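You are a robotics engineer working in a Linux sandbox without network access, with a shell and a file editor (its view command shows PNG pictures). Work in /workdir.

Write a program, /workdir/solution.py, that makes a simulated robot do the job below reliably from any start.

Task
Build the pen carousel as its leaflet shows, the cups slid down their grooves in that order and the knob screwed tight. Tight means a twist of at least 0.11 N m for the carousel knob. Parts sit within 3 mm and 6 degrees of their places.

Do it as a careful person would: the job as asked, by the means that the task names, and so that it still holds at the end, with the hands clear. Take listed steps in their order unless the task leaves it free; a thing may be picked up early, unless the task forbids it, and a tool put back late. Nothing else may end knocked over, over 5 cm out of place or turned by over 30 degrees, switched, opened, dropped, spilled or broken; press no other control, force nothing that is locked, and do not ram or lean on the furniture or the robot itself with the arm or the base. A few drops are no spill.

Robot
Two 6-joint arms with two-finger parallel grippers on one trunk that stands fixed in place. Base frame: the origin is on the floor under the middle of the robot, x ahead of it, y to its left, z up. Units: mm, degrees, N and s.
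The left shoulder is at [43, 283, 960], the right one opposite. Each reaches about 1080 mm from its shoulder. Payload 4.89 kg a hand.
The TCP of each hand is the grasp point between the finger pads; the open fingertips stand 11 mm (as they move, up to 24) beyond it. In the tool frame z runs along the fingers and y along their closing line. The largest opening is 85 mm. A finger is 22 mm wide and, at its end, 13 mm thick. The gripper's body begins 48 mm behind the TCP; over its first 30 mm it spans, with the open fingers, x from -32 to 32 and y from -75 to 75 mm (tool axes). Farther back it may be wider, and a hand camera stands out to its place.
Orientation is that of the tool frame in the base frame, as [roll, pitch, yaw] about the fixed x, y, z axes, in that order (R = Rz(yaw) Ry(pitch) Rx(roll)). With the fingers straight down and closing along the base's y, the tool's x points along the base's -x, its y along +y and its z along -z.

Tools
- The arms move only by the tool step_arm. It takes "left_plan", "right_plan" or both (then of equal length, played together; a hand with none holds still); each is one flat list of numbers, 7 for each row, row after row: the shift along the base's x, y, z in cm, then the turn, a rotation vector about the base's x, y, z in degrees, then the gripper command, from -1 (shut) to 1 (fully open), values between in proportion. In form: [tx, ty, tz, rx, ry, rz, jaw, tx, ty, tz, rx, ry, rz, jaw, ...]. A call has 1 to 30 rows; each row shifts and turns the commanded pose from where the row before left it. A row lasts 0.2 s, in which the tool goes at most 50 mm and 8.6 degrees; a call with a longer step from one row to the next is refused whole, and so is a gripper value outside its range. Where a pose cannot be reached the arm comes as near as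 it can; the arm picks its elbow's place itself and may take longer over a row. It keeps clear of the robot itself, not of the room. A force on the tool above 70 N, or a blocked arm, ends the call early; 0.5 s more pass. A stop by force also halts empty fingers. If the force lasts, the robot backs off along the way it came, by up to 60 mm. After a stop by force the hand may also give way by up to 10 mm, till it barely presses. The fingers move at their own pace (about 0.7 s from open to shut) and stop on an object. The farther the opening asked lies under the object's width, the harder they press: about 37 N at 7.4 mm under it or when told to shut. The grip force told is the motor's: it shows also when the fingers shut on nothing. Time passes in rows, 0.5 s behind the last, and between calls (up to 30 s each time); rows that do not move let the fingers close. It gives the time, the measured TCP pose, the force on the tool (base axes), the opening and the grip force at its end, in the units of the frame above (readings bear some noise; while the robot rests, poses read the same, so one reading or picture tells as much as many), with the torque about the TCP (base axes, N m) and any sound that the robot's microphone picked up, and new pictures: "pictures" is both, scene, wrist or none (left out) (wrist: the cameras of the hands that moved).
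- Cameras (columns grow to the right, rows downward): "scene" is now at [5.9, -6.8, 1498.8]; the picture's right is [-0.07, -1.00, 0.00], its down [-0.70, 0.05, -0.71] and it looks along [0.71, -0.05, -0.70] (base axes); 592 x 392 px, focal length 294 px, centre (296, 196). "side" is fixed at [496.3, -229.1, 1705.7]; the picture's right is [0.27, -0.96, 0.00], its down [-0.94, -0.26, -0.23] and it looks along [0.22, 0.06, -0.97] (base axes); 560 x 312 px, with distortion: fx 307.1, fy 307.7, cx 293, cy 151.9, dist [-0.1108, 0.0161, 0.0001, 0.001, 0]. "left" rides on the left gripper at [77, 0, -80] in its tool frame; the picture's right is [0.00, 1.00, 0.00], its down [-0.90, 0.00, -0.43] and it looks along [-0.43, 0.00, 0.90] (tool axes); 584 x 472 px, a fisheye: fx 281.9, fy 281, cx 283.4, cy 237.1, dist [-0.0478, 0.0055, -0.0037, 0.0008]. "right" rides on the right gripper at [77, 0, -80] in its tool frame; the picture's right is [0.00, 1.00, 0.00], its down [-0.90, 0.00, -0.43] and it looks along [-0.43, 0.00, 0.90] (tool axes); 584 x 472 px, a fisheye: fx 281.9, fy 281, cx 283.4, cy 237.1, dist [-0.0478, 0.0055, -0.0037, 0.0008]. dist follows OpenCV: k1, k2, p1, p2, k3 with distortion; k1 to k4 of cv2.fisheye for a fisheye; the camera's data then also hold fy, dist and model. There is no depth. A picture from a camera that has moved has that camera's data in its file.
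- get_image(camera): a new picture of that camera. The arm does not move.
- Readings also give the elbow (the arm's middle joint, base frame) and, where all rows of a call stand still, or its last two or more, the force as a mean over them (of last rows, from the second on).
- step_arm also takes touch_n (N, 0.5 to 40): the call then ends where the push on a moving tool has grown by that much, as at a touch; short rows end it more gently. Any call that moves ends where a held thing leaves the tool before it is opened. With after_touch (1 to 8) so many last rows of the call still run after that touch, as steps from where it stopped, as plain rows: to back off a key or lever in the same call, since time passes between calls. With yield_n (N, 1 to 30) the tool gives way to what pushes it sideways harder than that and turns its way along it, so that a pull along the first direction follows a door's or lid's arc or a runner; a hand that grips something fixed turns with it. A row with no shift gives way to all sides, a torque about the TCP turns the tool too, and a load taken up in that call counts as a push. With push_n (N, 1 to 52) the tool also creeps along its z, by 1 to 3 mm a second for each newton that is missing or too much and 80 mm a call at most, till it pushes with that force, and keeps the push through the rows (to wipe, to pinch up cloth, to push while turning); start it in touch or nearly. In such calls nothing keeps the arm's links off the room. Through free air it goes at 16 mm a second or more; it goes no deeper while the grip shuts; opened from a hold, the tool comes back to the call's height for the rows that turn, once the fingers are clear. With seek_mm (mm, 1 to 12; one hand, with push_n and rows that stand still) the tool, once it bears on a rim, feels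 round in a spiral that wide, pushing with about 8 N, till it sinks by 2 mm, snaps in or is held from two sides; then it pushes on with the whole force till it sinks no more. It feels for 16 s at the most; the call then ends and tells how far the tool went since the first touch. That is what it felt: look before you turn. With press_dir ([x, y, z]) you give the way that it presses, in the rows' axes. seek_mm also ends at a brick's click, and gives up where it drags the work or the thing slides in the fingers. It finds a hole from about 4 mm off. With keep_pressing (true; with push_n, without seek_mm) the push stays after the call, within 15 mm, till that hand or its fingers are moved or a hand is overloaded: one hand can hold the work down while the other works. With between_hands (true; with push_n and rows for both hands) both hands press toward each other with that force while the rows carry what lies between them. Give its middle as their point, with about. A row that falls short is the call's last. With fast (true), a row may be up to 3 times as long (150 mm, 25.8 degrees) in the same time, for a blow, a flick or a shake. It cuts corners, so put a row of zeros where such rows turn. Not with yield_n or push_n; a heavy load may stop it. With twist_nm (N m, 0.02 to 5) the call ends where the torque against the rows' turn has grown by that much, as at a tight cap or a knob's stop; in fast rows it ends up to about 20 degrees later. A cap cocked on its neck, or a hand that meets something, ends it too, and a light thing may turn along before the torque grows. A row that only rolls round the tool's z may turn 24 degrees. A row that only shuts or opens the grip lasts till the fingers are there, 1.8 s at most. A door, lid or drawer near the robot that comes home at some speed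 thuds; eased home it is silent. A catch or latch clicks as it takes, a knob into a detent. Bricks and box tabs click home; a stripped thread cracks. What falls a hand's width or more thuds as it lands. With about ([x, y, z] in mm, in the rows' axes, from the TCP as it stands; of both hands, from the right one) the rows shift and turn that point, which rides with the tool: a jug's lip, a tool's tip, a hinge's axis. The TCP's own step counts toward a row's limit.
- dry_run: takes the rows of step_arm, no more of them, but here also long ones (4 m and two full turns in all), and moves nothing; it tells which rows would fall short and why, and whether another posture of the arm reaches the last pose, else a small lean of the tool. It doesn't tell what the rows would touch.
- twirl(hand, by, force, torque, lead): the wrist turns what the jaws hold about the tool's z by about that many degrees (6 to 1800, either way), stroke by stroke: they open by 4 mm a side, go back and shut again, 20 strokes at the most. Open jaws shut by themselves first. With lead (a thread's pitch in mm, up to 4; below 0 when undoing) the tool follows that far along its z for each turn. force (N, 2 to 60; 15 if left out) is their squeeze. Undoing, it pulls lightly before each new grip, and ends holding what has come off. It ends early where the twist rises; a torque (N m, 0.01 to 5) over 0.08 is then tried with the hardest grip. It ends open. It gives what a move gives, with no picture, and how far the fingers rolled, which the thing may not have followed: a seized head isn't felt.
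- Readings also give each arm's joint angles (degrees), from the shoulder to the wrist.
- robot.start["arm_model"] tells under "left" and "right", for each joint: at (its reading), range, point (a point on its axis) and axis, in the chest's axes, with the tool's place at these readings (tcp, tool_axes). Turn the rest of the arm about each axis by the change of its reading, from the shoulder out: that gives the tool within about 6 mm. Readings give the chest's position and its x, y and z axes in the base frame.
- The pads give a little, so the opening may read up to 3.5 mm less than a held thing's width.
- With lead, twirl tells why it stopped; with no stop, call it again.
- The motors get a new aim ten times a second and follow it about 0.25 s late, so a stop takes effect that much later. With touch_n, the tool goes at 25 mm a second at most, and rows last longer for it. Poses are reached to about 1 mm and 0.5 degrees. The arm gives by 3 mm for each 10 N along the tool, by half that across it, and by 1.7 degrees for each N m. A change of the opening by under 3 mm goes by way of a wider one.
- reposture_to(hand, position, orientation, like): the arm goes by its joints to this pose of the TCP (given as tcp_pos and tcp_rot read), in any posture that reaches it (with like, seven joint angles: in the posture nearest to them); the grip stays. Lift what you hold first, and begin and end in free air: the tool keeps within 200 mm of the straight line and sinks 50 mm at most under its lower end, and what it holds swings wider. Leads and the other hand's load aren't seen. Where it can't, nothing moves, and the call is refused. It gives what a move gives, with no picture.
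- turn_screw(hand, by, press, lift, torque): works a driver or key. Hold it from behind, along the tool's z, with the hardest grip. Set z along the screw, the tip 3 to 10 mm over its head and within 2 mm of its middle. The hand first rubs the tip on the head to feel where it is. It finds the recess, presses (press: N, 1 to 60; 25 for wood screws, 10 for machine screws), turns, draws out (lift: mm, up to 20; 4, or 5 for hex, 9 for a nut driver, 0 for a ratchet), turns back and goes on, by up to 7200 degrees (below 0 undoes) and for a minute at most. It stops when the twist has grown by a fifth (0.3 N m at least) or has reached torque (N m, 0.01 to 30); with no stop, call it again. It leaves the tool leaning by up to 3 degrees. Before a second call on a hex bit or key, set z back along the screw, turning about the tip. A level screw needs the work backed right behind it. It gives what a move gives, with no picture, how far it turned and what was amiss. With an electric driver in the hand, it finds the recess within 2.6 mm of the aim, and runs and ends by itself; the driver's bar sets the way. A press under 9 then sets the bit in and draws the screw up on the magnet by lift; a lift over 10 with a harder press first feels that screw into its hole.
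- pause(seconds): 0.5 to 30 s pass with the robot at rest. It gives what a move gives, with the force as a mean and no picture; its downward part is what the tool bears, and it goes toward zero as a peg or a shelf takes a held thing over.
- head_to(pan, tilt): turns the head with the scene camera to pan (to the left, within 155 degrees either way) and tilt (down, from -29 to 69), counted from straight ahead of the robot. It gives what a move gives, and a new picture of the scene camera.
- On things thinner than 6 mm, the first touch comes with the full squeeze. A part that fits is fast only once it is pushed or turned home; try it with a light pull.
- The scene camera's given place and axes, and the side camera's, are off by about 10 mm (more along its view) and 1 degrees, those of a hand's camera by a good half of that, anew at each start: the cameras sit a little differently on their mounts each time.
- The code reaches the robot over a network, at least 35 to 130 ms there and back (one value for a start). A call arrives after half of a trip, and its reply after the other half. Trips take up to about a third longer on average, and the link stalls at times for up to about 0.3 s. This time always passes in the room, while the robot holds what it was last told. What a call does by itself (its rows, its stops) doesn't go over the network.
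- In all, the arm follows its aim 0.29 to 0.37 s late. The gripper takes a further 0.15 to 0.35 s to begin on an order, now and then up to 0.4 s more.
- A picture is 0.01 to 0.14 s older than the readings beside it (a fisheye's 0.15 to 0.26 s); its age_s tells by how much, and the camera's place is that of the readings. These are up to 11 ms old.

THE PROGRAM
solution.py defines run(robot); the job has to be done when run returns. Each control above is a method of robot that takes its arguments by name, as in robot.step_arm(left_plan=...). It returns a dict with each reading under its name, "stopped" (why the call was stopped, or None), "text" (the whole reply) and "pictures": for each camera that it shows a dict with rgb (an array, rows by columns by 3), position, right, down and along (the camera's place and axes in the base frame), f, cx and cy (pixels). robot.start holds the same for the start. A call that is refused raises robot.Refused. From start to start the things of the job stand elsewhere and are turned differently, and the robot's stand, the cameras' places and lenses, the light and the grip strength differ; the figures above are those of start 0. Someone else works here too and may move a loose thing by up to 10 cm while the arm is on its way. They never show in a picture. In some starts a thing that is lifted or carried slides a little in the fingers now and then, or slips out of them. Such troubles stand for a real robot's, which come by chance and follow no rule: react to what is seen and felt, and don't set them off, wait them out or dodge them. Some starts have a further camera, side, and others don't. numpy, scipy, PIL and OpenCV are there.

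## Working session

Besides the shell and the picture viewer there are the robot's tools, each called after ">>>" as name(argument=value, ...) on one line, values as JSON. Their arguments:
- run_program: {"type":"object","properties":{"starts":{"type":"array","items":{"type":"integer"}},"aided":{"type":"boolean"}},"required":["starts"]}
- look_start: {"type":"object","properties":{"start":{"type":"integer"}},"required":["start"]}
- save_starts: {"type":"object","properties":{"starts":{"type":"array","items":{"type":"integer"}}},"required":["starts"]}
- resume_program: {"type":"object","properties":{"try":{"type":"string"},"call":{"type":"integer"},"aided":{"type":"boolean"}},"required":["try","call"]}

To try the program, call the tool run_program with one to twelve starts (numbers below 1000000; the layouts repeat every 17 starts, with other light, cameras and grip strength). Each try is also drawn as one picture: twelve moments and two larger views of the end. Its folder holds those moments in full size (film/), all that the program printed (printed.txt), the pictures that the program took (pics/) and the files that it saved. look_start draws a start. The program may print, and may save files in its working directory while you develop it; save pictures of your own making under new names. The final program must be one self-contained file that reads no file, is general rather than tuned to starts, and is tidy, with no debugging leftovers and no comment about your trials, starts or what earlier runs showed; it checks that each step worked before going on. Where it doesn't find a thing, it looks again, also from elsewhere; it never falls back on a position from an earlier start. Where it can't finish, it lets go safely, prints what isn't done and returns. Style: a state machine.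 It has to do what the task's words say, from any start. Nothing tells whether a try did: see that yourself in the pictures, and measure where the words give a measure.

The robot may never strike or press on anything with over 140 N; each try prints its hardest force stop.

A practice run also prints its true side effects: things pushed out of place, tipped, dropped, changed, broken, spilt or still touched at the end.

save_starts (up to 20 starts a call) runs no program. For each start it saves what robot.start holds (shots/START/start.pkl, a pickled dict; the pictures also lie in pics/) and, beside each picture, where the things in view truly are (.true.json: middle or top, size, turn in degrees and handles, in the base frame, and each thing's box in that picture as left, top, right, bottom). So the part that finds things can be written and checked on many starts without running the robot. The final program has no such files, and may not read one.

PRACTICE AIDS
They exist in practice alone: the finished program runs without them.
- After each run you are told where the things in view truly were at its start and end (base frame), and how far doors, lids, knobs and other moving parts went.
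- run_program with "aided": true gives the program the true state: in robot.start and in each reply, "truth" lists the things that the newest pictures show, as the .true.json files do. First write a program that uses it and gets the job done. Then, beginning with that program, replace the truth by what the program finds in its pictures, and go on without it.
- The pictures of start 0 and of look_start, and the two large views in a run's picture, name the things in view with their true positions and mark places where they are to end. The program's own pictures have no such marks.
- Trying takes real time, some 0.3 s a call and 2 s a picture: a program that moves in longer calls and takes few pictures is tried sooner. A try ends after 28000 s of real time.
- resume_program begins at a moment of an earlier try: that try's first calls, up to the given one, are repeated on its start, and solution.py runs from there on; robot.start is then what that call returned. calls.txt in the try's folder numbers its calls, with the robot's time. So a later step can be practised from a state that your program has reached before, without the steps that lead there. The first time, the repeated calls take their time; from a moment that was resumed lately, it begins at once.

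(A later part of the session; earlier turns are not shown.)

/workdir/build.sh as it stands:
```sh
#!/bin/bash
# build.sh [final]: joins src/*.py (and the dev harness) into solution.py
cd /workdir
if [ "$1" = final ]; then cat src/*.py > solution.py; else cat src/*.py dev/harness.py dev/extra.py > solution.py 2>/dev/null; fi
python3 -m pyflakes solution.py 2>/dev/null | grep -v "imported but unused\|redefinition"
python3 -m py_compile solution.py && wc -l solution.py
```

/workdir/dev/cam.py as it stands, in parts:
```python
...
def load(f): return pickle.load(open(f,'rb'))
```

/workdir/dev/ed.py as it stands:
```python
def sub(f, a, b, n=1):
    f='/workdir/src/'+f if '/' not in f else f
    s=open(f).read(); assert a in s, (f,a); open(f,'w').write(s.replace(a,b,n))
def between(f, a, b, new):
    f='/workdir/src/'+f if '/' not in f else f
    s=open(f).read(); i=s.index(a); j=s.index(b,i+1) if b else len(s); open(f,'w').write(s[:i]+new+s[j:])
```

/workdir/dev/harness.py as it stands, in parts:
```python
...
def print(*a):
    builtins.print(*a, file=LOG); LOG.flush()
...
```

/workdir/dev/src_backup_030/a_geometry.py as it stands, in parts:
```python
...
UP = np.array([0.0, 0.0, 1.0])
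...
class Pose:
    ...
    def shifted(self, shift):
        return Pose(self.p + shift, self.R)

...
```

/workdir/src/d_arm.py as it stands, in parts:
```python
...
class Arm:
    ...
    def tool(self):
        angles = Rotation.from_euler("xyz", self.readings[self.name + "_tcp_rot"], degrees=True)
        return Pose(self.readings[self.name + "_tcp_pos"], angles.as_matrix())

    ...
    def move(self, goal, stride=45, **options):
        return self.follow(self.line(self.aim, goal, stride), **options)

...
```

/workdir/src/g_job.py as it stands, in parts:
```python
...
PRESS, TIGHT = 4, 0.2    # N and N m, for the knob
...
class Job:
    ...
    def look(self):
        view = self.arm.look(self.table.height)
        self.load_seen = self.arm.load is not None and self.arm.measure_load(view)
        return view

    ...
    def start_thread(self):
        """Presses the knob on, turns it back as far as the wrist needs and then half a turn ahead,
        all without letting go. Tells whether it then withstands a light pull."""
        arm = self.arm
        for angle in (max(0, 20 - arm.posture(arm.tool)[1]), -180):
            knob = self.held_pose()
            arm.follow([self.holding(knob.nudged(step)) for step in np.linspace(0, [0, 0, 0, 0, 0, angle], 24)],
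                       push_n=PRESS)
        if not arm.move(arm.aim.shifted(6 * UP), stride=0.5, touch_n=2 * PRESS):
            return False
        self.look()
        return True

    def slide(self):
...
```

```bash
cd /workdir && for s in 192 164 182 191; do echo == $s; grep "X \|Trouble\|Error\|^[a-z]*:\|step_arm 8\|twirl\|rolled" runs/032_start$s/trace.txt | cut -c1-150; done
```

```text
== 192
  X at 0,0       depth 1.7 F [-0.21, 0.41, 0.09] j -104.0 TRUE [766.0, -79.0, 892.0] tilt 0 foot [765.0, -78.0, 805.0] t 135
   # 75 step_arm 8 STOP [763.6, -77.6, 899.7] F [-1.9, -0.4, -2.8] M [0.03, 0.01, 0.0] depth 6.7
  X True         depth 6.3 F [-1.53, -2.71, -1.72] j 76.3 TRUE [764.0, -78.0, 888.0] tilt 0 foot [764.0, -78.0, 805.0] t 152
  X at 3.5,0     depth 0.6 F [0.11, -0.12, 0.14] j -104.8 TRUE [767.0, -81.0, 894.0] tilt 1 foot [764.0, -78.0, 805.0] t 179
   # 96 step_arm 8  [765.4, -79.5, 910.6] F [-0.2, -0.1, -0.3] M [0.0, 0.03, 0.01] depth -4.1
  X False        depth -4.4 F [-0.21, 0.24, -0.35] j 75.0 TRUE [766.0, -80.0, 898.0] tilt 1 foot [764.0, -78.0, 805.0] t 195
  X at 0,1.2     depth 1.0 F [-0.31, -0.33, 0.05] j -104.5 TRUE [766.0, -77.0, 893.0] tilt 1 foot [764.0, -78.0, 805.0] t 211
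   # 110 step_arm 8 STOP [762.6, -74.6, 897.4] F [1.3, 1.9, -2.6] M [-0.1, 0.05, 0.05] depth 6.3
  X True         depth 6.2 F [1.84, 2.43, -2.61] j 76.1 TRUE [763.0, -76.0, 888.0] tilt 0 foot [763.0, -76.0, 806.0] t 230
  X at -1.2,0    depth 2.4 F [0.46, -0.23, -0.51] j -104.4 TRUE [763.0, -75.0, 892.0] tilt 0 foot [763.0, -76.0, 805.0] t 257
   # 131 step_arm 8  [760.8, -75.0, 897.6] F [-2.5, -0.9, -6.8] M [0.0, 0.13, -0.01] depth 6.1
  X False        depth 5.7 F [-1.87, -0.67, -7.59] j 75.7 TRUE [762.0, -76.0, 888.0] tilt 0 foot [761.0, -76.0, 806.0] t 273
  X at 0,-2.2    depth 6.2 F [-0.07, 0.22, -10.77] j -103.9 TRUE [761.0, -76.0, 888.0] tilt 0 foot [761.0, -76.0, 806.0] t 292
   # 145 step_arm 8  [758.5, -73.4, 901.6] F [0.0, 0.6, -11.1] M [0.02, -0.02, 0.03] depth 2.2
  X False        depth 2.5 F [-0.03, 0.16, -11.18] j 76.3 TRUE [759.0, -74.0, 892.0] tilt 0 foot [759.0, -74.0, 810.0] t 309
  X at 0,0       depth 7.2 F [0.2, -0.65, -8.56] j 110.5 TRUE [761.0, -73.0, 887.0] tilt 0 foot [761.0, -74.0, 806.0] t 325
   # 159 step_arm 8  [762.1, -72.4, 901.4] F [-0.6, 0.8, -11.3] M [0.0, 0.03, 0.05] depth 2.4
  X False        depth 2.5 F [-0.11, 0.02, -11.07] j 159.9 TRUE [761.0, -73.0, 892.0] tilt 0 foot [761.0, -73.0, 811.0] t 340
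  X at 2,0       depth 7.2 F [0.23, -0.14, -10.65] j 110.9 TRUE [760.0, -69.0, 887.0] tilt 0 foot [760.0, -69.0, 806.0] t 356
   # 173 step_arm 8  [760.8, -68.2, 901.3] F [0.0, 0.0, -10.6] M [0.0, -0.03, 0.02] depth 2.4
  X False        depth 2.4 F [0.06, -0.25, -11.2] j 159.9 TRUE [760.0, -69.0, 892.0] tilt 1 foot [759.0, -70.0, 811.0] t 372
  X at 0,0       depth 7.1 F [-0.37, 0.09, -11.45] j 110.6 TRUE [760.0, -72.0, 887.0] tilt 0 foot [760.0, -72.0, 806.0] t 390
   # 189 step_arm 8  [760.2, -71.1, 901.4] F [0.4, -0.3, -10.2] M [0.01, -0.02, 0.01] depth 2.3
  X False        depth 2.3 F [0.07, -0.16, -11.07] j 160.0 TRUE [759.0, -72.0, 892.0] tilt 1 foot [760.0, -73.0, 811.0] t 406
   # 193 step_arm 8.280000000000001 STOP [761.4, -70.7, 896.7] F [0.1, 0.4, -9.7] M [0.01, -0.02, -0.03] depth 6.9
== 164
  X at 0,0       depth 2.0 F [0.17, 0.0, 0.12] j -70.5 TRUE [662.0, -69.0, 892.0] tilt 1 foot [662.0, -70.0, 805.0] t 132
   # 74 step_arm 8 STOP [661.5, -68.8, 902.1] F [0.1, -0.8, -1.3] M [-0.04, 0.04, 0.01] depth 6.4
  X True         depth 6.4 F [-1.0, 0.13, -0.79] j 110.0 TRUE [662.0, -69.0, 888.0] tilt 0 foot [662.0, -69.0, 805.0] t 150
  X at 3.5,0     depth 0.2 F [0.15, 0.11, -0.06] j -70.6 TRUE [666.0, -71.0, 893.0] tilt 1 foot [662.0, -70.0, 805.0] t 173
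   # 91 step_arm 8  [665.0, -70.1, 913.5] F [0.5, -0.5, -0.4] M [0.02, -0.02, 0.02] depth -5.2
  X False        depth -4.9 F [-0.08, 0.17, -0.44] j 110.0 TRUE [665.0, -70.0, 899.0] tilt 1 foot [662.0, -70.0, 805.0] t 189
  X at 0,1.2     depth 1.3 F [-0.23, -0.84, -0.19] j -70.1 TRUE [663.0, -68.0, 893.0] tilt 0 foot [662.0, -70.0, 805.0] t 204
   # 104 step_arm 8 STOP [661.8, -68.6, 901.9] F [-0.2, 0.2, -1.5] M [0.02, 0.04, -0.01] depth 6.5
  X True         depth 6.8 F [0.75, 0.37, -0.12] j 109.5 TRUE [662.0, -69.0, 888.0] tilt 0 foot [662.0, -69.0, 805.0] t 222
  X at -1.2,0    depth 1.6 F [0.38, -0.05, 0.3] j -70.1 TRUE [661.0, -68.0, 892.0] tilt 0 foot [662.0, -69.0, 805.0] t 246
   # 123 step_arm 8 STOP [660.6, -67.9, 902.3] F [-0.3, -1.0, -1.7] M [0.01, 0.12, 0.02] depth 6.2
  X True         depth 6.4 F [0.83, -0.27, -1.07] j 110.4 TRUE [660.0, -68.0, 888.0] tilt 0 foot [660.0, -68.0, 805.0] t 265
  X at 0,-2.2    depth 0.9 F [0.37, 0.61, 0.16] j -70.0 TRUE [657.0, -70.0, 893.0] tilt 1 foot [658.0, -68.0, 805.0] t 290
   # 142 step_arm 8 STOP [657.2, -69.2, 902.5] F [2.0, -0.7, -1.2] M [0.0, 0.07, -0.04] depth 5.9
  X True         depth 5.8 F [2.05, -1.15, -1.24] j 110.3 TRUE [657.0, -69.0, 888.0] tilt 0 foot [657.0, -69.0, 805.0] t 308
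  X at 0,0       depth 5.9 F [-0.05, 2.07, -0.36] j 109.9 TRUE [657.0, -69.0, 888.0] tilt 0 foot [657.0, -69.0, 805.0] t 340
   # 163 step_arm 8 STOP [657.6, -69.2, 902.0] F [-2.1, 1.5, -3.1] M [-0.15, 0.04, -0.02] depth 6.3
  X True         depth 6.2 F [-1.01, 2.41, -3.4] j 160.1 TRUE [658.0, -68.0, 888.0] tilt 0 foot [658.0, -68.0, 806.0] t 358
  X at 2,0       depth 1.6 F [0.65, 0.49, 0.07] j 110.3 TRUE [658.0, -70.0, 893.0] tilt 1 foot [660.0, -70.0, 805.0] t 385
   # 181 step_arm 8 STOP [657.9, -70.2, 901.6] F [-2.8, 0.6, -3.6] M [-0.16, -0.01, -0.04] depth 6.5
  X True         depth 6.4 F [-2.78, 0.82, -3.36] j 160.2 TRUE [658.0, -70.0, 888.0] tilt 0 foot [658.0, -70.0, 806.0] t 403
  X at 0,0       depth 4.7 F [1.08, -2.8, 0.79] j 110.7 TRUE [660.0, -72.0, 888.0] tilt 0 foot [660.0, -72.0, 805.0] t 430
   # 198 step_arm 8 STOP [658.6, -71.5, 901.5] F [-0.7, 3.0, -1.7] M [-0.06, -0.03, -0.03] depth 5.5
  X True         depth 6.3 F [-1.91, 2.94, -2.39] j 159.7 TRUE [659.0, -71.0, 888.0] tilt 0 foot [659.0, -71.0, 805.0] t 448
   # 203 ['fingers rolled: 720.0']
   # 203 twirl   [659.4, -71.8, 900.7] F [-0.3, -0.3, 0.3] M [0.01, 0.02, -0.02] 
   # 208 ['fingers rolled: 720.0']
   # 208 twirl   [659.4, -72.2, 897.6] F [0.3, 0.4, -0.1] M [0.0, -0.03, 0.02] 
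   # 212 ['fingers rolled: 532.0']
   # 212 twirl  STOP [659.6, -72.1, 896.7] F [0.6, -0.1, 0.1] M [0.03, 0.01, 0.01] 
== 182
  X at 0,0       depth 2.5 F [-0.23, 0.25, -0.32] j -115.7 TRUE [731.0, -60.0, 892.0] tilt 0 foot [730.0, -60.0, 805.0] t 130
   # 76 step_arm 8 STOP [729.1, -60.5, 902.4] F [-1.2, -1.5, -1.2] M [-0.02, 0.02, 0.01] depth 7.1
  X True         depth 6.7 F [-1.54, -3.09, -1.59] j 64.7 TRUE [729.0, -60.0, 888.0] tilt 0 foot [729.0, -60.0, 805.0] t 149
  X at 3.5,0     depth 1.0 F [-0.08, 0.28, 0.14] j -118.2 TRUE [733.0, -61.0, 894.0] tilt 0 foot [729.0, -60.0, 805.0] t 174
   # 96 step_arm 8  [732.6, -61.2, 913.3] F [-0.6, 0.8, -0.7] M [0.0, -0.01, 0.0] depth -3.9
  X False        depth -4.0 F [-0.24, -0.13, -0.21] j 61.9 TRUE [732.0, -61.0, 898.0] tilt 0 foot [729.0, -60.0, 805.0] t 190
  X at 0,1.2     depth 2.1 F [-0.12, -0.33, 0.04] j -115.7 TRUE [730.0, -59.0, 892.0] tilt 0 foot [729.0, -60.0, 805.0] t 205
   # 109 step_arm 8 STOP [728.1, -58.5, 902.5] F [-0.9, 2.8, -2.6] M [-0.12, 0.07, 0.0] depth 6.9
  X True         depth 6.7 F [-1.65, 1.87, -2.31] j 64.4 TRUE [728.0, -58.0, 888.0] tilt 0 foot [728.0, -58.0, 805.0] t 224
  X at -1.2,0    depth 6.3 F [0.04, -0.18, 0.65] j -116.2 TRUE [729.0, -60.0, 888.0] tilt 0 foot [729.0, -60.0, 805.0] t 250
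   # 130 step_arm 8 STOP [726.5, -59.9, 902.4] F [-1.5, -0.7, -1.0] M [0.04, -0.07, 0.02] depth 6.9
  X True         depth 6.7 F [-1.29, -0.88, -0.71] j 63.9 TRUE [727.0, -60.0, 888.0] tilt 0 foot [727.0, -60.0, 805.0] t 269
  X at 0,-2.2    depth 1.8 F [0.02, 0.53, 0.33] j -118.0 TRUE [727.0, -62.0, 892.0] tilt 0 foot [727.0, -60.0, 805.0] t 294
   # 150 step_arm 8  [725.9, -61.1, 903.0] F [2.8, 1.6, -5.7] M [0.05, -0.09, 0.01] depth 6.4
  X False        depth 6.0 F [2.69, 0.94, -5.83] j 61.8 TRUE [726.0, -61.0, 888.0] tilt 0 foot [726.0, -61.0, 806.0] t 310
  X at 0,0       depth 6.9 F [0.23, 0.06, -11.01] j 109.8 TRUE [725.0, -62.0, 888.0] tilt 0 foot [725.0, -63.0, 806.0] t 329
   # 166 step_arm 8  [726.2, -62.1, 907.1] F [0.0, -1.0, -11.0] M [-0.01, 0.02, -0.01] depth 2.3
  X False        depth 2.5 F [-0.31, 0.24, -10.88] j 160.2 TRUE [726.0, -62.0, 892.0] tilt 0 foot [726.0, -62.0, 810.0] t 345
  X at 2,0       depth 7.2 F [-0.21, -0.04, -10.93] j 109.6 TRUE [724.0, -68.0, 888.0] tilt 0 foot [724.0, -68.0, 806.0] t 360
   # 180 step_arm 8  [723.9, -67.7, 907.5] F [0.1, 0.3, -11.5] M [0.01, -0.01, 0.0] depth 1.9
  X False        depth 2.3 F [0.03, 0.22, -10.89] j 159.7 TRUE [724.0, -68.0, 892.0] tilt 0 foot [724.0, -68.0, 811.0] t 377
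  X at 0,0       depth 6.8 F [-0.11, -0.12, -11.27] j 109.3 TRUE [725.0, -74.0, 888.0] tilt 0 foot [725.0, -74.0, 806.0] t 392
   # 194 step_arm 8  [725.2, -73.7, 907.4] F [-0.4, -1.0, -11.5] M [0.04, 0.02, -0.02] depth 2.0
  X False        depth 2.1 F [0.04, -0.11, -11.02] j 159.7 TRUE [725.0, -74.0, 892.0] tilt 0 foot [725.0, -74.0, 811.0] t 408
   # 198 step_arm 8.36 STOP [725.8, -73.1, 902.2] F [2.8, 0.3, -8.0] M [0.05, -0.09, 0.02] depth 7.0
== 191
  X at 0,0       depth 5.5 F [0.31, 0.05, 0.06] j 70.8 TRUE [709.0, -63.0, 888.0] tilt 0 foot [709.0, -63.0, 805.0] t 134
   # 75 step_arm 8 STOP [708.0, -62.1, 902.7] F [-0.5, 0.7, -2.0] M [0.0, 0.04, 0.0] depth 6.0
  X True         depth 6.4 F [-1.47, 0.68, -0.71] j -109.0 TRUE [708.0, -62.0, 888.0] tilt 0 foot [708.0, -62.0, 805.0] t 150
  X at 3.5,0     depth 0.2 F [-0.12, -0.16, 0.0] j 70.9 TRUE [711.0, -64.0, 894.0] tilt 0 foot [708.0, -62.0, 805.0] t 173
   # 94 step_arm 8  [711.0, -62.7, 911.8] F [-0.1, -0.2, 0.3] M [0.0, 0.01, -0.01] depth -3.1
  X False        depth -2.7 F [-0.01, -0.05, -0.05] j -109.2 TRUE [711.0, -63.0, 897.0] tilt 0 foot [708.0, -62.0, 805.0] t 188
  X at 0,1.2     depth 3.8 F [-0.06, -1.52, -0.32] j 70.9 TRUE [708.0, -62.0, 890.0] tilt 0 foot [708.0, -62.0, 805.0] t 205
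   # 110 step_arm 8 STOP [707.5, -60.9, 902.8] F [1.2, -2.5, -3.0] M [0.08, 0.02, 0.04] depth 5.6
  X True         depth 5.9 F [0.5, -2.74, -1.81] j -108.9 TRUE [707.0, -61.0, 888.0] tilt 0 foot [707.0, -62.0, 806.0] t 222
  X at -1.2,0    depth 1.0 F [0.48, -0.08, -0.28] j 70.9 TRUE [706.0, -59.0, 893.0] tilt 0 foot [708.0, -59.0, 805.0] t 246
   # 130 step_arm 8  [706.6, -58.6, 903.0] F [3.5, -1.8, -5.5] M [-0.04, -0.16, -0.03] depth 5.3
  X False        depth 5.7 F [2.07, -0.77, -5.35] j -108.7 TRUE [706.0, -59.0, 888.0] tilt 1 foot [707.0, -59.0, 806.0] t 261
  X at 0,-2.2    depth 6.3 F [-0.05, -0.39, -11.0] j 70.5 TRUE [708.0, -58.0, 889.0] tilt 0 foot [708.0, -58.0, 806.0] t 279
   # 144 step_arm 8  [708.0, -56.6, 907.6] F [-0.3, 0.2, -11.2] M [-0.04, 0.02, 0.01] depth 0.7
  X False        depth 2.4 F [-0.16, 0.27, -10.94] j -109.3 TRUE [708.0, -57.0, 892.0] tilt 0 foot [708.0, -56.0, 811.0] t 295
  X at 0,0       depth 7.4 F [0.13, 0.31, -11.08] j -109.4 TRUE [708.0, -56.0, 887.0] tilt 0 foot [708.0, -56.0, 806.0] t 308
   # 159 step_arm 8  [709.0, -55.3, 907.1] F [0.5, 0.5, -11.4] M [-0.02, 0.01, 0.0] depth 1.6
  X False        depth 2.6 F [0.05, -0.52, -11.28] j -160.2 TRUE [709.0, -55.0, 892.0] tilt 0 foot [709.0, -55.0, 810.0] t 324
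  X at 2,0       depth 6.9 F [-0.56, 0.13, -9.38] j -109.8 TRUE [705.0, -54.0, 887.0] tilt 0 foot [705.0, -54.0, 805.0] t 340
   # 175 step_arm 8  [705.7, -53.5, 907.5] F [0.4, -0.4, -11.5] M [0.0, -0.02, 0.03] depth 1.4
  X False        depth 1.0 F [0.05, 0.08, -11.05] j -160.0 TRUE [706.0, -53.0, 892.0] tilt 0 foot [706.0, -53.0, 811.0] t 355
  X at 0,0       depth 6.6 F [-0.06, 0.13, -11.07] j -109.4 TRUE [705.0, -59.0, 888.0] tilt 0 foot [704.0, -59.0, 806.0] t 371
   # 190 step_arm 8  [705.3, -59.8, 906.7] F [-0.3, -0.4, -11.0] M [0.02, 0.01, -0.01] depth 2.3
  X False        depth 2.7 F [-0.03, 0.17, -10.79] j -160.0 TRUE [705.0, -60.0, 891.0] tilt 0 foot [705.0, -60.0, 810.0] t 386
   # 194 step_arm 8.48 STOP [705.8, -58.9, 901.9] F [0.5, 0.1, -8.4] M [0.0, -0.01, 0.01] depth 6.9
```

```bash
cd /workdir && PYTHONPATH=dev python3 - <<'E'
from ed import *
sub('src/g_job.py','''        if not arm.move(arm.aim.shifted(6 * UP), stride=0.5, touch_n=2 * PRESS):
            return False
        self.look()
        return True
''','''        pressed = arm.tool
        arm.move(pressed.shifted(6 * UP), stride=0.5, touch_n=2 * PRESS)
        if arm.tool.p[2] > pressed.p[2] + 2.2:
            return False
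        arm.move(arm.tool)
        self.look()
        return True
''')
E
python3 - <<'E'
import pickle
for s in (192,164,182,191):
    f=open(f'/workdir/runs/032_start{s}/log.pkl','rb'); out=[]; prev=None
    try:
        while True:
            n,kw,r=pickle.load(f)
            if n=='step_arm':
                h='left' if 'left_plan' in kw else 'right'
                if kw.get('touch_n')==8: out.append('%.1f(%.0f>%.0f)'%(r[h+'_tcp_pos'][2]-prev[h+'_tcp_pos'][2],prev[h+'_wrist_force'][2],r[h+'_wrist_force'][2]))
                prev=r
    except EOFError: pass
    print(s,*out)
E
```

```text
192 0.2(4>-3) 4.9(2>-0) 0.2(3>-3) 0.6(5>-7) 5.1(-7>-11) 5.0(-8>-11) 4.8(-7>-11) 5.0(-9>-10)
164 0.0(4>-1) 5.1(6>-0) 0.0(5>-2) -0.1(5>-2) -0.3(2>-1) 0.1(5>-3) -0.1(2>-4) 0.0(4>-2)
182 -0.1(3>-1) 5.4(5>-1) 0.0(4>-3) 0.0(4>-1) 0.4(6>-6) 4.7(-6>-11) 5.2(-6>-12) 5.3(-7>-12)
191 0.1(2>-2) 4.2(4>0) 0.1(1>-3) 0.5(4>-6) 5.6(-8>-11) 4.9(-6>-11) 5.2(-7>-12) 4.9(-7>-11)
```

```bash
cd /workdir && : > dev/extra.py && ./build.sh && cat dev/mocks.sh && FAST=1 timeout 560 dev/mocks.sh f40 40 0.02 0.1 3 5 2>&1 | tail -5; tail -qn1 runs/f40_start*/trace.txt
```

```text
2060 solution.py
#!/bin/bash
# mocks.sh NAME SEED SLIP MOVE layouts...
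n=$1; seed=$2; slip=$3; move=$4; shift 4; rm -rf /workdir/runs/${n}_start*
printf "%s\n" "$@" | xargs -P 2 -I{} python3 /workdir/dev/mock.py $n {} $seed $slip $move > /dev/null
RESULT ok
RESULT ok
```

>>> run_program(starts=[197,198,199,200,201,202,203,204,205,206,207,208])

```text
start 197: the program ran to its end; ended at 672 s after 323 calls; force stops 0; side effects: none; picture: runs/033_start197/film.png
truly, at the start (base frame, mm): carousel foot middle [845.0, -143.0, 805.0], turned -67.0 degrees; bearing ring middle [637.0, 21.0, 734.0], turned 153.0 degrees; carousel turntable middle [782.0, 84.0, 786.0], turned -74.0 degrees; red pen cup middle [837.0, -307.0, 780.0], turned -60.0 degrees; yellow pen cup middle [627.0, 129.0, 774.0], turned 10.0 degrees; teal pen cup middle [674.0, -198.0, 768.0], turned 72.0 degrees; blue pen cup middle [691.0, -302.0, 762.0], turned 156.0 degrees; carousel knob middle [640.0, 223.0, 743.0], turned -158.0 degrees; teal washi tape roll middle [670.0, 300.0, 742.0], turned -90.0 degrees; yellow washi tape roll middle [780.0, 305.0, 737.0], turned -90.0 degrees; tape stand middle [710.0, 430.0, 761.0], turned -90.0 degrees; pink washi tape roll middle [860.0, 390.0, 737.0], turned -90.0 degrees
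truly, at the end (base frame, mm): carousel foot middle [828.0, -143.0, 805.0], turned -74.0 degrees; bearing ring middle [828.0, -143.0, 750.0], turned 140.0 degrees; carousel turntable middle [828.0, -143.0, 811.0], turned -94.0 degrees; red pen cup middle [825.0, -192.0, 810.0], turned -93.0 degrees; yellow pen cup middle [876.0, -147.0, 804.0], turned -4.0 degrees; teal pen cup middle [832.0, -96.0, 798.0], turned 86.0 degrees; blue pen cup middle [780.0, -141.0, 792.0], turned 177.0 degrees; carousel knob middle [828.0, -143.0, 881.0], turned 142.0 degrees; tape spindle middle [730.0, 570.0, 783.0], turned -90.0 degrees; tape stand middle [710.0, 430.0, 761.0], turned -90.0 degrees; teal washi tape roll middle [670.0, 300.0, 742.0], turned -90.0 degrees
built 7 t 672.3

start 198: the program ran to its end; ended at 701 s after 295 calls; force stops 0; side effects: none; picture: runs/033_start198/film.png
truly, at the start (base frame, mm): carousel foot middle [662.0, -70.0, 805.0], turned 33.0 degrees; bearing ring middle [717.0, -249.0, 734.0], turned -177.0 degrees; carousel turntable middle [813.0, 151.0, 786.0], turned -158.0 degrees; red pen cup middle [829.0, -117.0, 780.0], turned -110.0 degrees; yellow pen cup middle [903.0, -224.0, 774.0], turned 104.0 degrees; teal pen cup middle [805.0, -310.0, 768.0], turned -131.0 degrees; blue pen cup middle [641.0, -254.0, 762.0], turned 120.0 degrees; carousel knob middle [665.0, 179.0, 743.0], turned -122.0 degrees; teal washi tape roll middle [670.0, 300.0, 742.0], turned -90.0 degrees; yellow washi tape roll middle [780.0, 305.0, 737.0], turned -90.0 degrees; tape stand middle [710.0, 430.0, 761.0], turned -90.0 degrees; pink washi tape roll middle [860.0, 390.0, 737.0], turned -90.0 degrees; blue washi tape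 roll middle [860.0, 475.0, 740.0], turned -90.0 degrees; tape spindle middle [730.0, 570.0, 783.0], turned -90.0 degrees
truly, at the end (base frame, mm): carousel foot middle [662.0, -70.0, 805.0], turned 32.0 degrees; bearing ring middle [662.0, -71.0, 750.0], turned 148.0 degrees; carousel turntable middle [662.0, -71.0, 811.0], turned -179.0 degrees; red pen cup middle [663.0, -120.0, 810.0], turned -88.0 degrees; yellow pen cup middle [710.0, -70.0, 804.0], turned 1.0 degrees; teal pen cup middle [661.0, -22.0, 798.0], turned 92.0 degrees; blue pen cup middle [613.0, -71.0, 792.0], turned -180.0 degrees; carousel knob middle [662.0, -70.0, 881.0], turned -136.0 degrees; tape spindle middle [730.0, 570.0, 783.0], turned -90.0 degrees; tape stand middle [710.0, 430.0, 761.0], turned -90.0 degrees; teal washi tape roll middle [670.0, 300.0, 742.0], turned -90.0 degrees
built 7 t 701.2

start 199: the program ran to its end; ended at 703 s after 303 calls; force stops 0; side effects: none; picture: runs/033_start199/film.png
truly, at the start (base frame, mm): carousel foot middle [730.0, -60.0, 805.0], turned -90.0 degrees; bearing ring middle [906.0, -113.0, 734.0], turned -145.0 degrees; carousel turntable middle [841.0, 122.0, 786.0], turned -91.0 degrees; red pen cup middle [652.0, -367.0, 780.0], turned 61.0 degrees; yellow pen cup middle [660.0, -226.0, 774.0], turned -62.0 degrees; teal pen cup middle [855.0, -203.0, 768.0], turned -77.0 degrees; blue pen cup middle [737.0, -398.0, 762.0], turned 9.0 degrees; carousel knob middle [625.0, 6.0, 743.0], turned 180.0 degrees; teal washi tape roll middle [670.0, 300.0, 742.0], turned -90.0 degrees; yellow washi tape roll middle [780.0, 305.0, 737.0], turned -90.0 degrees; tape stand middle [710.0, 430.0, 761.0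], turned -90.0 degrees; pink washi tape roll middle [860.0, 390.0, 737.0], turned -90.0 degrees
truly, at the end (base frame, mm): carousel foot middle [730.0, -60.0, 805.0], turned -92.0 degrees; bearing ring middle [730.0, -60.0, 750.0], turned -152.0 degrees; carousel turntable middle [730.0, -60.0, 811.0], turned -108.0 degrees; red pen cup middle [745.0, -14.0, 810.0], turned 72.0 degrees; yellow pen cup middle [685.0, -45.0, 804.0], turned 162.0 degrees; teal pen cup middle [716.0, -106.0, 798.0], turned -108.0 degrees; blue pen cup middle [777.0, -74.0, 792.0], turned -17.0 degrees; carousel knob middle [730.0, -60.0, 881.0], turned 163.0 degrees; tape spindle middle [730.0, 570.0, 783.0], turned -90.0 degrees; tape stand middle [710.0, 430.0, 761.0], turned -90.0 degrees; teal washi tape roll middle [670.0, 300.0, 742.0], turned -90.0 degrees
built 7 t 703.1

start 200: the program ran to its end; ended at 732 s after 317 calls; force stops 0; side effects: none; picture: runs/033_start200/film.png
truly, at the start (base frame, mm): carousel foot middle [790.0, -99.0, 805.0], turned 63.0 degrees; bearing ring middle [952.0, -19.0, 734.0], turned -2.0 degrees; carousel turntable middle [874.0, 106.0, 786.0], turned 177.0 degrees; red pen cup middle [851.0, -259.0, 780.0], turned 66.0 degrees; yellow pen cup middle [735.0, -391.0, 774.0], turned 110.0 degrees; teal pen cup middle [934.0, -356.0, 768.0], turned -83.0 degrees; blue pen cup middle [827.0, -346.0, 762.0], turned 80.0 degrees; carousel knob middle [738.0, 128.0, 743.0], turned 104.0 degrees; teal washi tape roll middle [720.0, 300.0, 742.0], turned -90.0 degrees; yellow washi tape roll middle [830.0, 305.0, 737.0], turned -90.0 degrees; tape stand middle [760.0, 430.0, 761.0], turned -90.0 degrees
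truly, at the end (base frame, mm): carousel foot middle [790.0, -99.0, 805.0], turned 63.0 degrees; bearing ring middle [790.0, -99.0, 750.0], turned -23.0 degrees; carousel turntable middle [790.0, -99.0, 811.0], turned -97.0 degrees; red pen cup middle [783.0, -147.0, 810.0], turned -97.0 degrees; yellow pen cup middle [838.0, -106.0, 804.0], turned -7.0 degrees; teal pen cup middle [796.0, -52.0, 798.0], turned 83.0 degrees; blue pen cup middle [742.0, -93.0, 792.0], turned 172.0 degrees; carousel knob middle [790.0, -99.0, 881.0], turned 85.0 degrees; tape spindle middle [780.0, 570.0, 783.0], turned -90.0 degrees; tape stand middle [760.0, 430.0, 761.0], turned -90.0 degrees
built 7 t 731.7

start 201: the program ran to its end; ended at 685 s after 302 calls; force stops 0; side effects: none; picture: runs/033_start201/film.png
truly, at the start (base frame, mm): carousel foot middle [743.0, -62.0, 805.0], turned 2.0 degrees; bearing ring middle [665.0, 204.0, 734.0], turned -91.0 degrees; carousel turntable middle [815.0, 135.0, 786.0], turned -70.0 degrees; red pen cup middle [895.0, -30.0, 780.0], turned 17.0 degrees; yellow pen cup middle [737.0, -224.0, 774.0], turned 43.0 degrees; teal pen cup middle [878.0, -159.0, 768.0], turned -161.0 degrees; blue pen cup middle [721.0, -306.0, 762.0], turned -7.0 degrees; carousel knob middle [603.0, 41.0, 743.0], turned 115.0 degrees; teal washi tape roll middle [670.0, 300.0, 742.0], turned -90.0 degrees; yellow washi tape roll middle [780.0, 305.0, 737.0], turned -90.0 degrees; tape stand middle [710.0, 430.0, 761.0], turned -90.0 degrees
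truly, at the end (base frame, mm): carousel foot middle [741.0, -61.0, 805.0], turned -1.0 degrees; bearing ring middle [741.0, -62.0, 750.0], turned -95.0 degrees; carousel turntable middle [741.0, -62.0, 811.0], turned -91.0 degrees; red pen cup middle [789.0, -63.0, 810.0], turned -1.0 degrees; yellow pen cup middle [742.0, -13.0, 804.0], turned 88.0 degrees; teal pen cup middle [692.0, -60.0, 798.0], turned 178.0 degrees; blue pen cup middle [739.0, -110.0, 792.0], turned -91.0 degrees; carousel knob middle [741.0, -61.0, 881.0], turned 98.0 degrees; tape spindle middle [730.0, 570.0, 783.0], turned -90.0 degrees; tape stand middle [710.0, 430.0, 761.0], turned -90.0 degrees; teal washi tape roll middle [670.0, 300.0, 742.0], turned -90.0 degrees
built 7 t 685.1

start 202: the program ran to its end; ended at 808 s after 380 calls; force stops 0; side effects: none; picture: runs/033_start202/film.png
truly, at the start (base frame, mm): carousel foot middle [889.0, -59.0, 805.0], turned 93.0 degrees; bearing ring middle [719.0, -61.0, 734.0], turned 63.0 degrees; carousel turntable middle [907.0, 149.0, 786.0], turned -75.0 degrees; red pen cup middle [991.0, -202.0, 780.0], turned 123.0 degrees; yellow pen cup middle [739.0, 39.0, 774.0], turned 69.0 degrees; teal pen cup middle [780.0, -186.0, 768.0], turned 33.0 degrees; blue pen cup middle [746.0, -331.0, 762.0], turned 108.0 degrees; carousel knob middle [750.0, 109.0, 743.0], turned -175.0 degrees; teal washi tape roll middle [770.0, 300.0, 742.0], turned -90.0 degrees; yellow washi tape roll middle [880.0, 305.0, 737.0], turned -90.0 degrees; tape stand middle [810.0, 430.0, 761.0], turned -90.0 degrees
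truly, at the end (base frame, mm): carousel foot middle [828.0, -129.0, 805.0], turned 93.0 degrees; bearing ring middle [828.0, -129.0, 750.0], turned 40.0 degrees; carousel turntable middle [828.0, -129.0, 811.0], turned -116.0 degrees; red pen cup middle [871.0, -150.0, 810.0], turned -26.0 degrees; yellow pen cup middle [850.0, -85.0, 804.0], turned 63.0 degrees; teal pen cup middle [784.0, -109.0, 798.0], turned 154.0 degrees; blue pen cup middle [806.0, -173.0, 792.0], turned -118.0 degrees; carousel knob middle [828.0, -129.0, 881.0], turned 173.0 degrees
built 7 t 808.3

start 203: the program ran to its end; ended at 681 s after 313 calls; force stops 0; side effects: none; picture: runs/033_start203/film.png
truly, at the start (base frame, mm): carousel foot middle [749.0, -197.0, 805.0], turned -95.0 degrees; bearing ring middle [922.0, -201.0, 734.0], turned 134.0 degrees; carousel turntable middle [846.0, 67.0, 786.0], turned 3.0 degrees; red pen cup middle [781.0, -416.0, 780.0], turned 122.0 degrees; yellow pen cup middle [912.0, -308.0, 774.0], turned -6.0 degrees; teal pen cup middle [670.0, 2.0, 768.0], turned 81.0 degrees; blue pen cup middle [692.0, -325.0, 762.0], turned -59.0 degrees; carousel knob middle [695.0, 115.0, 743.0], turned 147.0 degrees; teal washi tape roll middle [720.0, 200.0, 742.0], turned -90.0 degrees; yellow washi tape roll middle [830.0, 205.0, 737.0], turned -90.0 degrees; tape stand middle [760.0, 330.0, 761.0], turned -90.0 degrees
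truly, at the end (base frame, mm): carousel foot middle [749.0, -197.0, 805.0], turned -104.0 degrees; bearing ring middle [750.0, -197.0, 750.0], turned 95.0 degrees; carousel turntable middle [749.0, -196.0, 811.0], turned -7.0 degrees; red pen cup middle [756.0, -148.0, 810.0], turned 82.0 degrees; yellow pen cup middle [702.0, -191.0, 804.0], turned 173.0 degrees; teal pen cup middle [744.0, -245.0, 798.0], turned -97.0 degrees; blue pen cup middle [798.0, -203.0, 792.0], turned -7.0 degrees; carousel knob middle [749.0, -197.0, 881.0], turned 126.0 degrees; tape spindle middle [780.0, 470.0, 783.0], turned -90.0 degrees
built 7 t 680.6

start 204: the program ran to its end; ended at 713 s after 317 calls; force stops 0; side effects: none; picture: runs/033_start204/film.png
truly, at the start (base frame, mm): carousel foot middle [734.0, -96.0, 805.0], turned -98.0 degrees; bearing ring middle [623.0, 72.0, 734.0], turned -10.0 degrees; carousel turntable middle [804.0, 123.0, 786.0], turned -73.0 degrees; red pen cup middle [725.0, -291.0, 780.0], turned -96.0 degrees; yellow pen cup middle [849.0, -241.0, 774.0], turned 151.0 degrees; teal pen cup middle [904.0, -85.0, 768.0], turned 76.0 degrees; blue pen cup middle [639.0, -237.0, 762.0], turned -132.0 degrees; carousel knob middle [654.0, 199.0, 743.0], turned 172.0 degrees; teal washi tape roll middle [670.0, 300.0, 742.0], turned -90.0 degrees; yellow washi tape roll middle [780.0, 305.0, 737.0], turned -90.0 degrees; tape stand middle [710.0, 430.0, 761.0], turned -90.0 degrees
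truly, at the end (base frame, mm): carousel foot middle [733.0, -96.0, 805.0], turned -112.0 degrees; bearing ring middle [734.0, -95.0, 750.0], turned -30.0 degrees; carousel turntable middle [733.0, -96.0, 811.0], turned -104.0 degrees; red pen cup middle [722.0, -142.0, 810.0], turned -104.0 degrees; yellow pen cup middle [780.0, -106.0, 804.0], turned -14.0 degrees; teal pen cup middle [744.0, -48.0, 798.0], turned 77.0 degrees; blue pen cup middle [686.0, -84.0, 792.0], turned 166.0 degrees; carousel knob middle [733.0, -96.0, 881.0], turned 141.0 degrees; tape spindle middle [730.0, 570.0, 783.0], turned -90.0 degrees; tape stand middle [710.0, 430.0, 761.0], turned -90.0 degrees; teal washi tape roll middle [670.0, 300.0, 742.0], turned -90.0 degrees
built 7 t 713.4

start 205: the program ran to its end; ended at 755 s after 348 calls; force stops 0; side effects: none; picture: runs/033_start205/film.png
truly, at the start (base frame, mm): carousel foot middle [753.0, -27.0, 805.0], turned -94.0 degrees; bearing ring middle [617.0, -29.0, 734.0], turned 50.0 degrees; carousel turntable middle [833.0, 172.0, 786.0], turned -89.0 degrees; red pen cup middle [661.0, -270.0, 780.0], turned 118.0 degrees; yellow pen cup middle [639.0, -179.0, 774.0], turned 109.0 degrees; teal pen cup middle [804.0, -166.0, 768.0], turned 174.0 degrees; blue pen cup middle [892.0, -335.0, 762.0], turned -179.0 degrees; carousel knob middle [695.0, 158.0, 743.0], turned -102.0 degrees; teal washi tape roll middle [670.0, 300.0, 742.0], turned -90.0 degrees; yellow washi tape roll middle [780.0, 305.0, 737.0], turned -90.0 degrees; tape stand middle [710.0, 430.0, 761.0], turned -90.0 degrees; pink washi tape roll middle [860.0, 390.0, 737.0], turned -90.0 degrees; blue washi tape roll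 middle [860.0, 475.0, 740.0], turned -90.0 degrees
truly, at the end (base frame, mm): carousel foot middle [753.0, -27.0, 805.0], turned -96.0 degrees; bearing ring middle [752.0, -26.0, 750.0], turned 64.0 degrees; carousel turntable middle [753.0, -27.0, 811.0], turned -109.0 degrees; red pen cup middle [769.0, 18.0, 810.0], turned 71.0 degrees; yellow pen cup middle [707.0, -11.0, 804.0], turned 161.0 degrees; teal pen cup middle [737.0, -73.0, 798.0], turned -108.0 degrees; blue pen cup middle [798.0, -43.0, 792.0], turned -19.0 degrees; carousel knob middle [753.0, -27.0, 881.0], turned -122.0 degrees; tape spindle middle [730.0, 570.0, 783.0], turned -90.0 degrees; tape stand middle [710.0, 430.0, 761.0], turned -90.0 degrees; teal washi tape roll middle [670.0, 300.0, 742.0], turned -90.0 degrees
built 7 t 754.7

start 206: the program ran to its end; ended at 670 s after 301 calls; force stops 0; side effects: none; picture: runs/033_start206/film.png
truly, at the start (base frame, mm): carousel foot middle [757.0, -63.0, 805.0], turned -87.0 degrees; bearing ring middle [768.0, -205.0, 734.0], turned -56.0 degrees; carousel turntable middle [821.0, 136.0, 786.0], turned -72.0 degrees; red pen cup middle [669.0, -271.0, 780.0], turned 169.0 degrees; yellow pen cup middle [644.0, -190.0, 774.0], turned -94.0 degrees; teal pen cup middle [910.0, -135.0, 768.0], turned -108.0 degrees; blue pen cup middle [834.0, -301.0, 762.0], turned 10.0 degrees; carousel knob middle [682.0, 63.0, 743.0], turned 87.0 degrees; teal washi tape roll middle [670.0, 300.0, 742.0], turned -90.0 degrees; yellow washi tape roll middle [780.0, 305.0, 737.0], turned -90.0 degrees; tape stand middle [710.0, 430.0, 761.0], turned -90.0 degrees
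truly, at the end (base frame, mm): carousel foot middle [756.0, -62.0, 805.0], turned -87.0 degrees; bearing ring middle [756.0, -63.0, 750.0], turned -32.0 degrees; carousel turntable middle [756.0, -62.0, 811.0], turned -92.0 degrees; red pen cup middle [757.0, -13.0, 810.0], turned 90.0 degrees; yellow pen cup middle [708.0, -61.0, 804.0], turned 178.0 degrees; teal pen cup middle [754.0, -110.0, 798.0], turned -92.0 degrees; blue pen cup middle [804.0, -63.0, 792.0], turned -2.0 degrees; carousel knob middle [756.0, -62.0, 881.0], turned 116.0 degrees; tape spindle middle [730.0, 570.0, 783.0], turned -90.0 degrees; tape stand middle [710.0, 430.0, 761.0], turned -90.0 degrees; teal washi tape roll middle [670.0, 300.0, 742.0], turned -90.0 degrees
built 7 t 669.8

start 207: the program ran to its end; ended at 670 s after 299 calls; force stops 0; side effects: none; picture: runs/033_start207/film.png
truly, at the start (base frame, mm): carousel foot middle [730.0, -60.0, 805.0], turned -90.0 degrees; bearing ring middle [650.0, 62.0, 734.0], turned -102.0 degrees; carousel turntable middle [794.0, 136.0, 786.0], turned -87.0 degrees; red pen cup middle [745.0, -305.0, 780.0], turned 29.0 degrees; yellow pen cup middle [736.0, -195.0, 774.0], turned -98.0 degrees; teal pen cup middle [848.0, -152.0, 768.0], turned -10.0 degrees; blue pen cup middle [647.0, -297.0, 762.0], turned -112.0 degrees; carousel knob middle [850.0, -27.0, 743.0], turned -13.0 degrees; teal washi tape roll middle [670.0, 300.0, 742.0], turned -90.0 degrees; yellow washi tape roll middle [780.0, 305.0, 737.0], turned -90.0 degrees
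truly, at the end (base frame, mm): carousel foot middle [729.0, -60.0, 805.0], turned -86.0 degrees; bearing ring middle [729.0, -60.0, 750.0], turned -83.0 degrees; carousel turntable middle [728.0, -61.0, 811.0], turned -104.0 degrees; red pen cup middle [741.0, -14.0, 810.0], turned 76.0 degrees; yellow pen cup middle [682.0, -49.0, 804.0], turned 166.0 degrees; teal pen cup middle [717.0, -107.0, 798.0], turned -104.0 degrees; blue pen cup middle [775.0, -73.0, 792.0], turned -14.0 degrees; carousel knob middle [729.0, -60.0, 881.0], turned -7.0 degrees; tape spindle middle [730.0, 570.0, 783.0], turned -90.0 degrees; tape stand middle [710.0, 430.0, 761.0], turned -90.0 degrees; teal washi tape roll middle [670.0, 300.0, 742.0], turned -90.0 degrees
built 7 t 669.6

start 208: the program ran to its end; ended at 669 s after 296 calls; force stops 0; side effects: none; picture: runs/033_start208/film.png
truly, at the start (base frame, mm): carousel foot middle [709.0, -62.0, 805.0], turned -86.0 degrees; bearing ring middle [892.0, -99.0, 734.0], turned 97.0 degrees; carousel turntable middle [751.0, 124.0, 786.0], turned -95.0 degrees; red pen cup middle [665.0, -233.0, 780.0], turned 69.0 degrees; yellow pen cup middle [764.0, -248.0, 774.0], turned -77.0 degrees; teal pen cup middle [834.0, -352.0, 768.0], turned 75.0 degrees; blue pen cup middle [856.0, -186.0, 762.0], turned 7.0 degrees; carousel knob middle [878.0, 85.0, 743.0], turned 51.0 degrees; teal washi tape roll middle [670.0, 300.0, 742.0], turned -90.0 degrees; yellow washi tape roll middle [780.0, 305.0, 737.0], turned -90.0 degrees; tape stand middle [710.0, 430.0, 761.0], turned -90.0 degrees
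truly, at the end (base frame, mm): carousel foot middle [709.0, -62.0, 805.0], turned -87.0 degrees; bearing ring middle [709.0, -62.0, 750.0], turned 59.0 degrees; carousel turntable middle [709.0, -62.0, 811.0], turned -108.0 degrees; red pen cup middle [724.0, -15.0, 810.0], turned 73.0 degrees; yellow pen cup middle [663.0, -46.0, 804.0], turned 162.0 degrees; teal pen cup middle [693.0, -107.0, 798.0], turned -108.0 degrees; blue pen cup middle [755.0, -76.0, 792.0], turned -18.0 degrees; carousel knob middle [709.0, -62.0, 881.0], turned 35.0 degrees; tape spindle middle [730.0, 570.0, 783.0], turned -90.0 degrees; tape stand middle [710.0, 430.0, 761.0], turned -90.0 degrees; teal washi tape roll middle [670.0, 300.0, 742.0], turned -90.0 degrees
built 7 t 669.5
```

```bash
cd /workdir && python3 dev/judge.py 033 | grep -v vantage | grep -v mounts=True | cut -c1-170; for d in runs/033_start*; do echo $d $(grep "step_arm 8 " $d/trace.txt | tail -1 | cut -c1-140) $(grep -o "rolled: [0-9]*" $d/trace.txt | cut -c9-); done
```

```text
== 033_start197 END t=672 calls 
   0 plan right foot mounts=False cost 21 lean 0->0 roll 64->64 from [ 845. -143.  730.] to [ 828. -140.  730.] cpu 1.4
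   probes ring:6.7 turn:8.2 red:7.6 yell:7.2 teal:-0.1,7.6 blue:5.8 knob:1.6 examine 2
== 033_start198 END t=701 calls 
   174 The teal cup is not where it was.
   probes ring:7.7 turn:7.5 red:5.5 yell:5.5 teal:5.1 blue:4.6 knob:1.9 examine 5
== 033_start199 END t=703 calls 
   233 plan right knob mounts=False cost 68 lean 12->12 roll 152->122 from [625.   6. 730.] to [708. 100. 730.] cpu 9.3
   probes ring:6.1 turn:6.9 red:7.1 yell:7.0 teal:5.2 blue:6.2 knob:5.8 examine 2
== 033_start200 END t=732 calls 
   120 carry: the red cup does not sit in the fingers as it did
   127 plan right red cup mounts=False cost 4 lean 1->0 roll 72->-89 from [793. -35. 811.] to [ 732. -275.  729.] cpu 0.2
   probes ring:8.2 turn:8.5 red:5.5 yell:6.5 teal:5.9 blue:6.5 knob:5.7 examine 5
== 033_start201 END t=685 calls 
   49 take: stopped in row 5 (right hand): the held thing left the tool; the commanded pose is now the measured one
   probes ring:8.5 turn:7.6 red:7.3 yell:7.1 teal:6.4 blue:5.2 knob:1.5,5.4 examine 1
== 033_start202 END t=808 calls 
   0 plan right teal cup mounts=False cost 12 lean 0->0 roll 26->1 from [ 783. -185.  730.] to [ 819. -296.  730.] cpu 0.9
   62 plan right foot mounts=False cost 45 lean 12->12 roll -119->-115 from [889. -59. 730.] to [ 828. -128.  730.] cpu 1.6
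   95 carry: stopped in row 2 (right hand): the held thing left the tool; the commanded pose is now the measured one
   99 seated ring False [0.77 0.87] [-0.24 -0.14 -4.08  0.09 -0.16  0.  ]
   115 # 116 ['heard: thud']
   115 mate: stopped in row 2 (right hand): the held thing left the tool; the commanded pose is now the measured one
   161 plan right red cup mounts=False cost 70 lean 12->12 roll 29->114 from [ 989. -199.  729.] to [814.  38. 730.] cpu 1.6
   198 carry: the red cup does not sit in the fingers as it did
   203 plan right red cup mounts=False cost 15 lean 0->1 roll -54->-159 from [ 875. -181.  812.] to [814.  38. 730.] cpu 0.2
   probes ring: turn:6.5 red:6.9 yell:5.8 teal:6.6 blue:6.0 knob:5.9 examine 3
== 033_start203 END t=681 calls 
   145 plan right yellow cup mounts=False cost 24 lean 0->0 roll 86->-89 from [ 915. -308.  730.] to [ 909. -308.  730.] cpu 1.0
   262 take: the fingers did not close on the knob
   probes ring:7.2 turn:7.8 red:7.0 yell:6.5 teal:5.6 blue:5.3 knob:2.0 examine 3
== 033_start204 END t=713 calls 
   191 plan right teal cup mounts=False cost 40 lean 12->12 roll 65->87 from [905. -82. 730.] to [ 852. -233.  730.] cpu 1.0
   probes ring:6.9 turn:2.2,2.3,1.5,7.6 red:6.2 yell:6.2 teal:6.3 blue:6.2 knob:0.5 examine 1
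== 033_start205 END t=755 calls 
   44 The ring is not where it was.
   159 carry: stopped in row 3 (right hand): the held thing left the tool; the commanded pose is now the measured one
   258 carry: the blue cup does not sit in the fingers as it did
   265 plan right blue cup mounts=False cost 7 lean 0->0 roll 149->153 from [ 686. -139.  816.] to [ 675. -189.  730.] cpu 0.5
   probes ring:7.9 turn:6.4 red:5.2 yell:-1.1,6.3 teal:5.2 blue:6.3 knob:5.1 examine 5
== 033_start206 END t=670 calls 
   106 plan right red cup mounts=False cost 25 lean 0->0 roll 77->-3 from [ 665. -270.  730.] to [ 720. -281.  730.] cpu 1.6
   128 seated red cup False [0.86 0.8 ] [ 0.22 -0.03  5.27 -0.02  0.17  0.26]
   probes ring:6.9 turn:7.0 red:6.3 yell:7.4 teal:6.1 blue:6.3 knob:3.0 examine 3
== 033_start207 END t=670 calls 
   0 plan right knob mounts=False cost 34 lean 0->0 roll 117->127 from [850. -27. 730.] to [ 648. -200.  730.] cpu 10.6
   67 The ring is not where it was.
   probes ring:8.0 turn:6.9 red:7.6 yell:6.3 teal:6.7 blue:5.5 knob:6.2 examine 0
== 033_start208 END t=670 calls 
   203 The blue cup is not where it was.
   probes ring:7.6 turn:6.7 red:6.5 yell:6.0 teal:7.3 blue:6.6 knob:4.1 examine 3
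runs/033_start197 # 300 step_arm 8 [828.7, -145.3, 902.1] F [-1.9, 4.0, -5.2] M [-0.02, 0.0, 0.01] depth 6.4 720 720 564
runs/033_start198 # 277 step_arm 8 STOP [661.5, -70.2, 901.7] F [4.7, 4.3, 2.5] M [-0.16, 0.21, -0.05] depth 6.0 720 720 543
runs/033_start199 # 284 step_arm 8 STOP [730.2, -59.7, 902.5] F [0.2, -0.8, -1.6] M [0.01, 0.06, 0.03] depth 6.4 720 720 523
runs/033_start200 # 299 step_arm 8 STOP [789.8, -99.7, 900.7] F [-1.8, -0.1, -2.8] M [-0.04, 0.01, 0.01] depth 6.4 720 720 543
runs/033_start201 # 285 step_arm 8 STOP [742.7, -62.1, 902.2] F [1.1, 0.3, -0.9] M [-0.12, 0.05, 0.0] depth 6.8 720 720 529
runs/033_start202 # 363 step_arm 8 STOP [827.5, -129.0, 902.6] F [-0.5, 0.1, -2.6] M [0.01, 0.03, 0.0] depth 6.5 720 720 533
runs/033_start203 # 295 step_arm 8 STOP [749.5, -197.6, 902.7] F [-1.5, -0.7, -0.8] M [-0.01, 0.05, 0.01] depth 6.3 720 720 536
runs/033_start204 # 300 step_arm 8 STOP [733.1, -95.2, 902.9] F [-0.3, 0.2, -1.6] M [-0.01, 0.03, 0.05] depth 5.1 720 720 547
runs/033_start205 # 331 step_arm 8 STOP [752.7, -26.4, 902.0] F [2.0, 1.6, -0.3] M [-0.01, 0.0, 0.04] depth 6.7 720 720 540
runs/033_start206 # 283 step_arm 8 STOP [756.4, -62.9, 902.5] F [2.8, -3.2, 0.6] M [-0.01, -0.03, 0.02] depth 6.9 720 720 547
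runs/033_start207 # 282 step_arm 8 STOP [727.6, -60.8, 899.5] F [-6.3, -3.1, 1.9] M [0.0, 0.09, 0.01] depth 10.5 720 720 535
runs/033_start208 # 277 step_arm 8 STOP [708.7, -62.7, 902.5] F [1.7, -1.0, -1.4] M [0.0, 0.01, -0.04] depth 6.5 720 720 527
```

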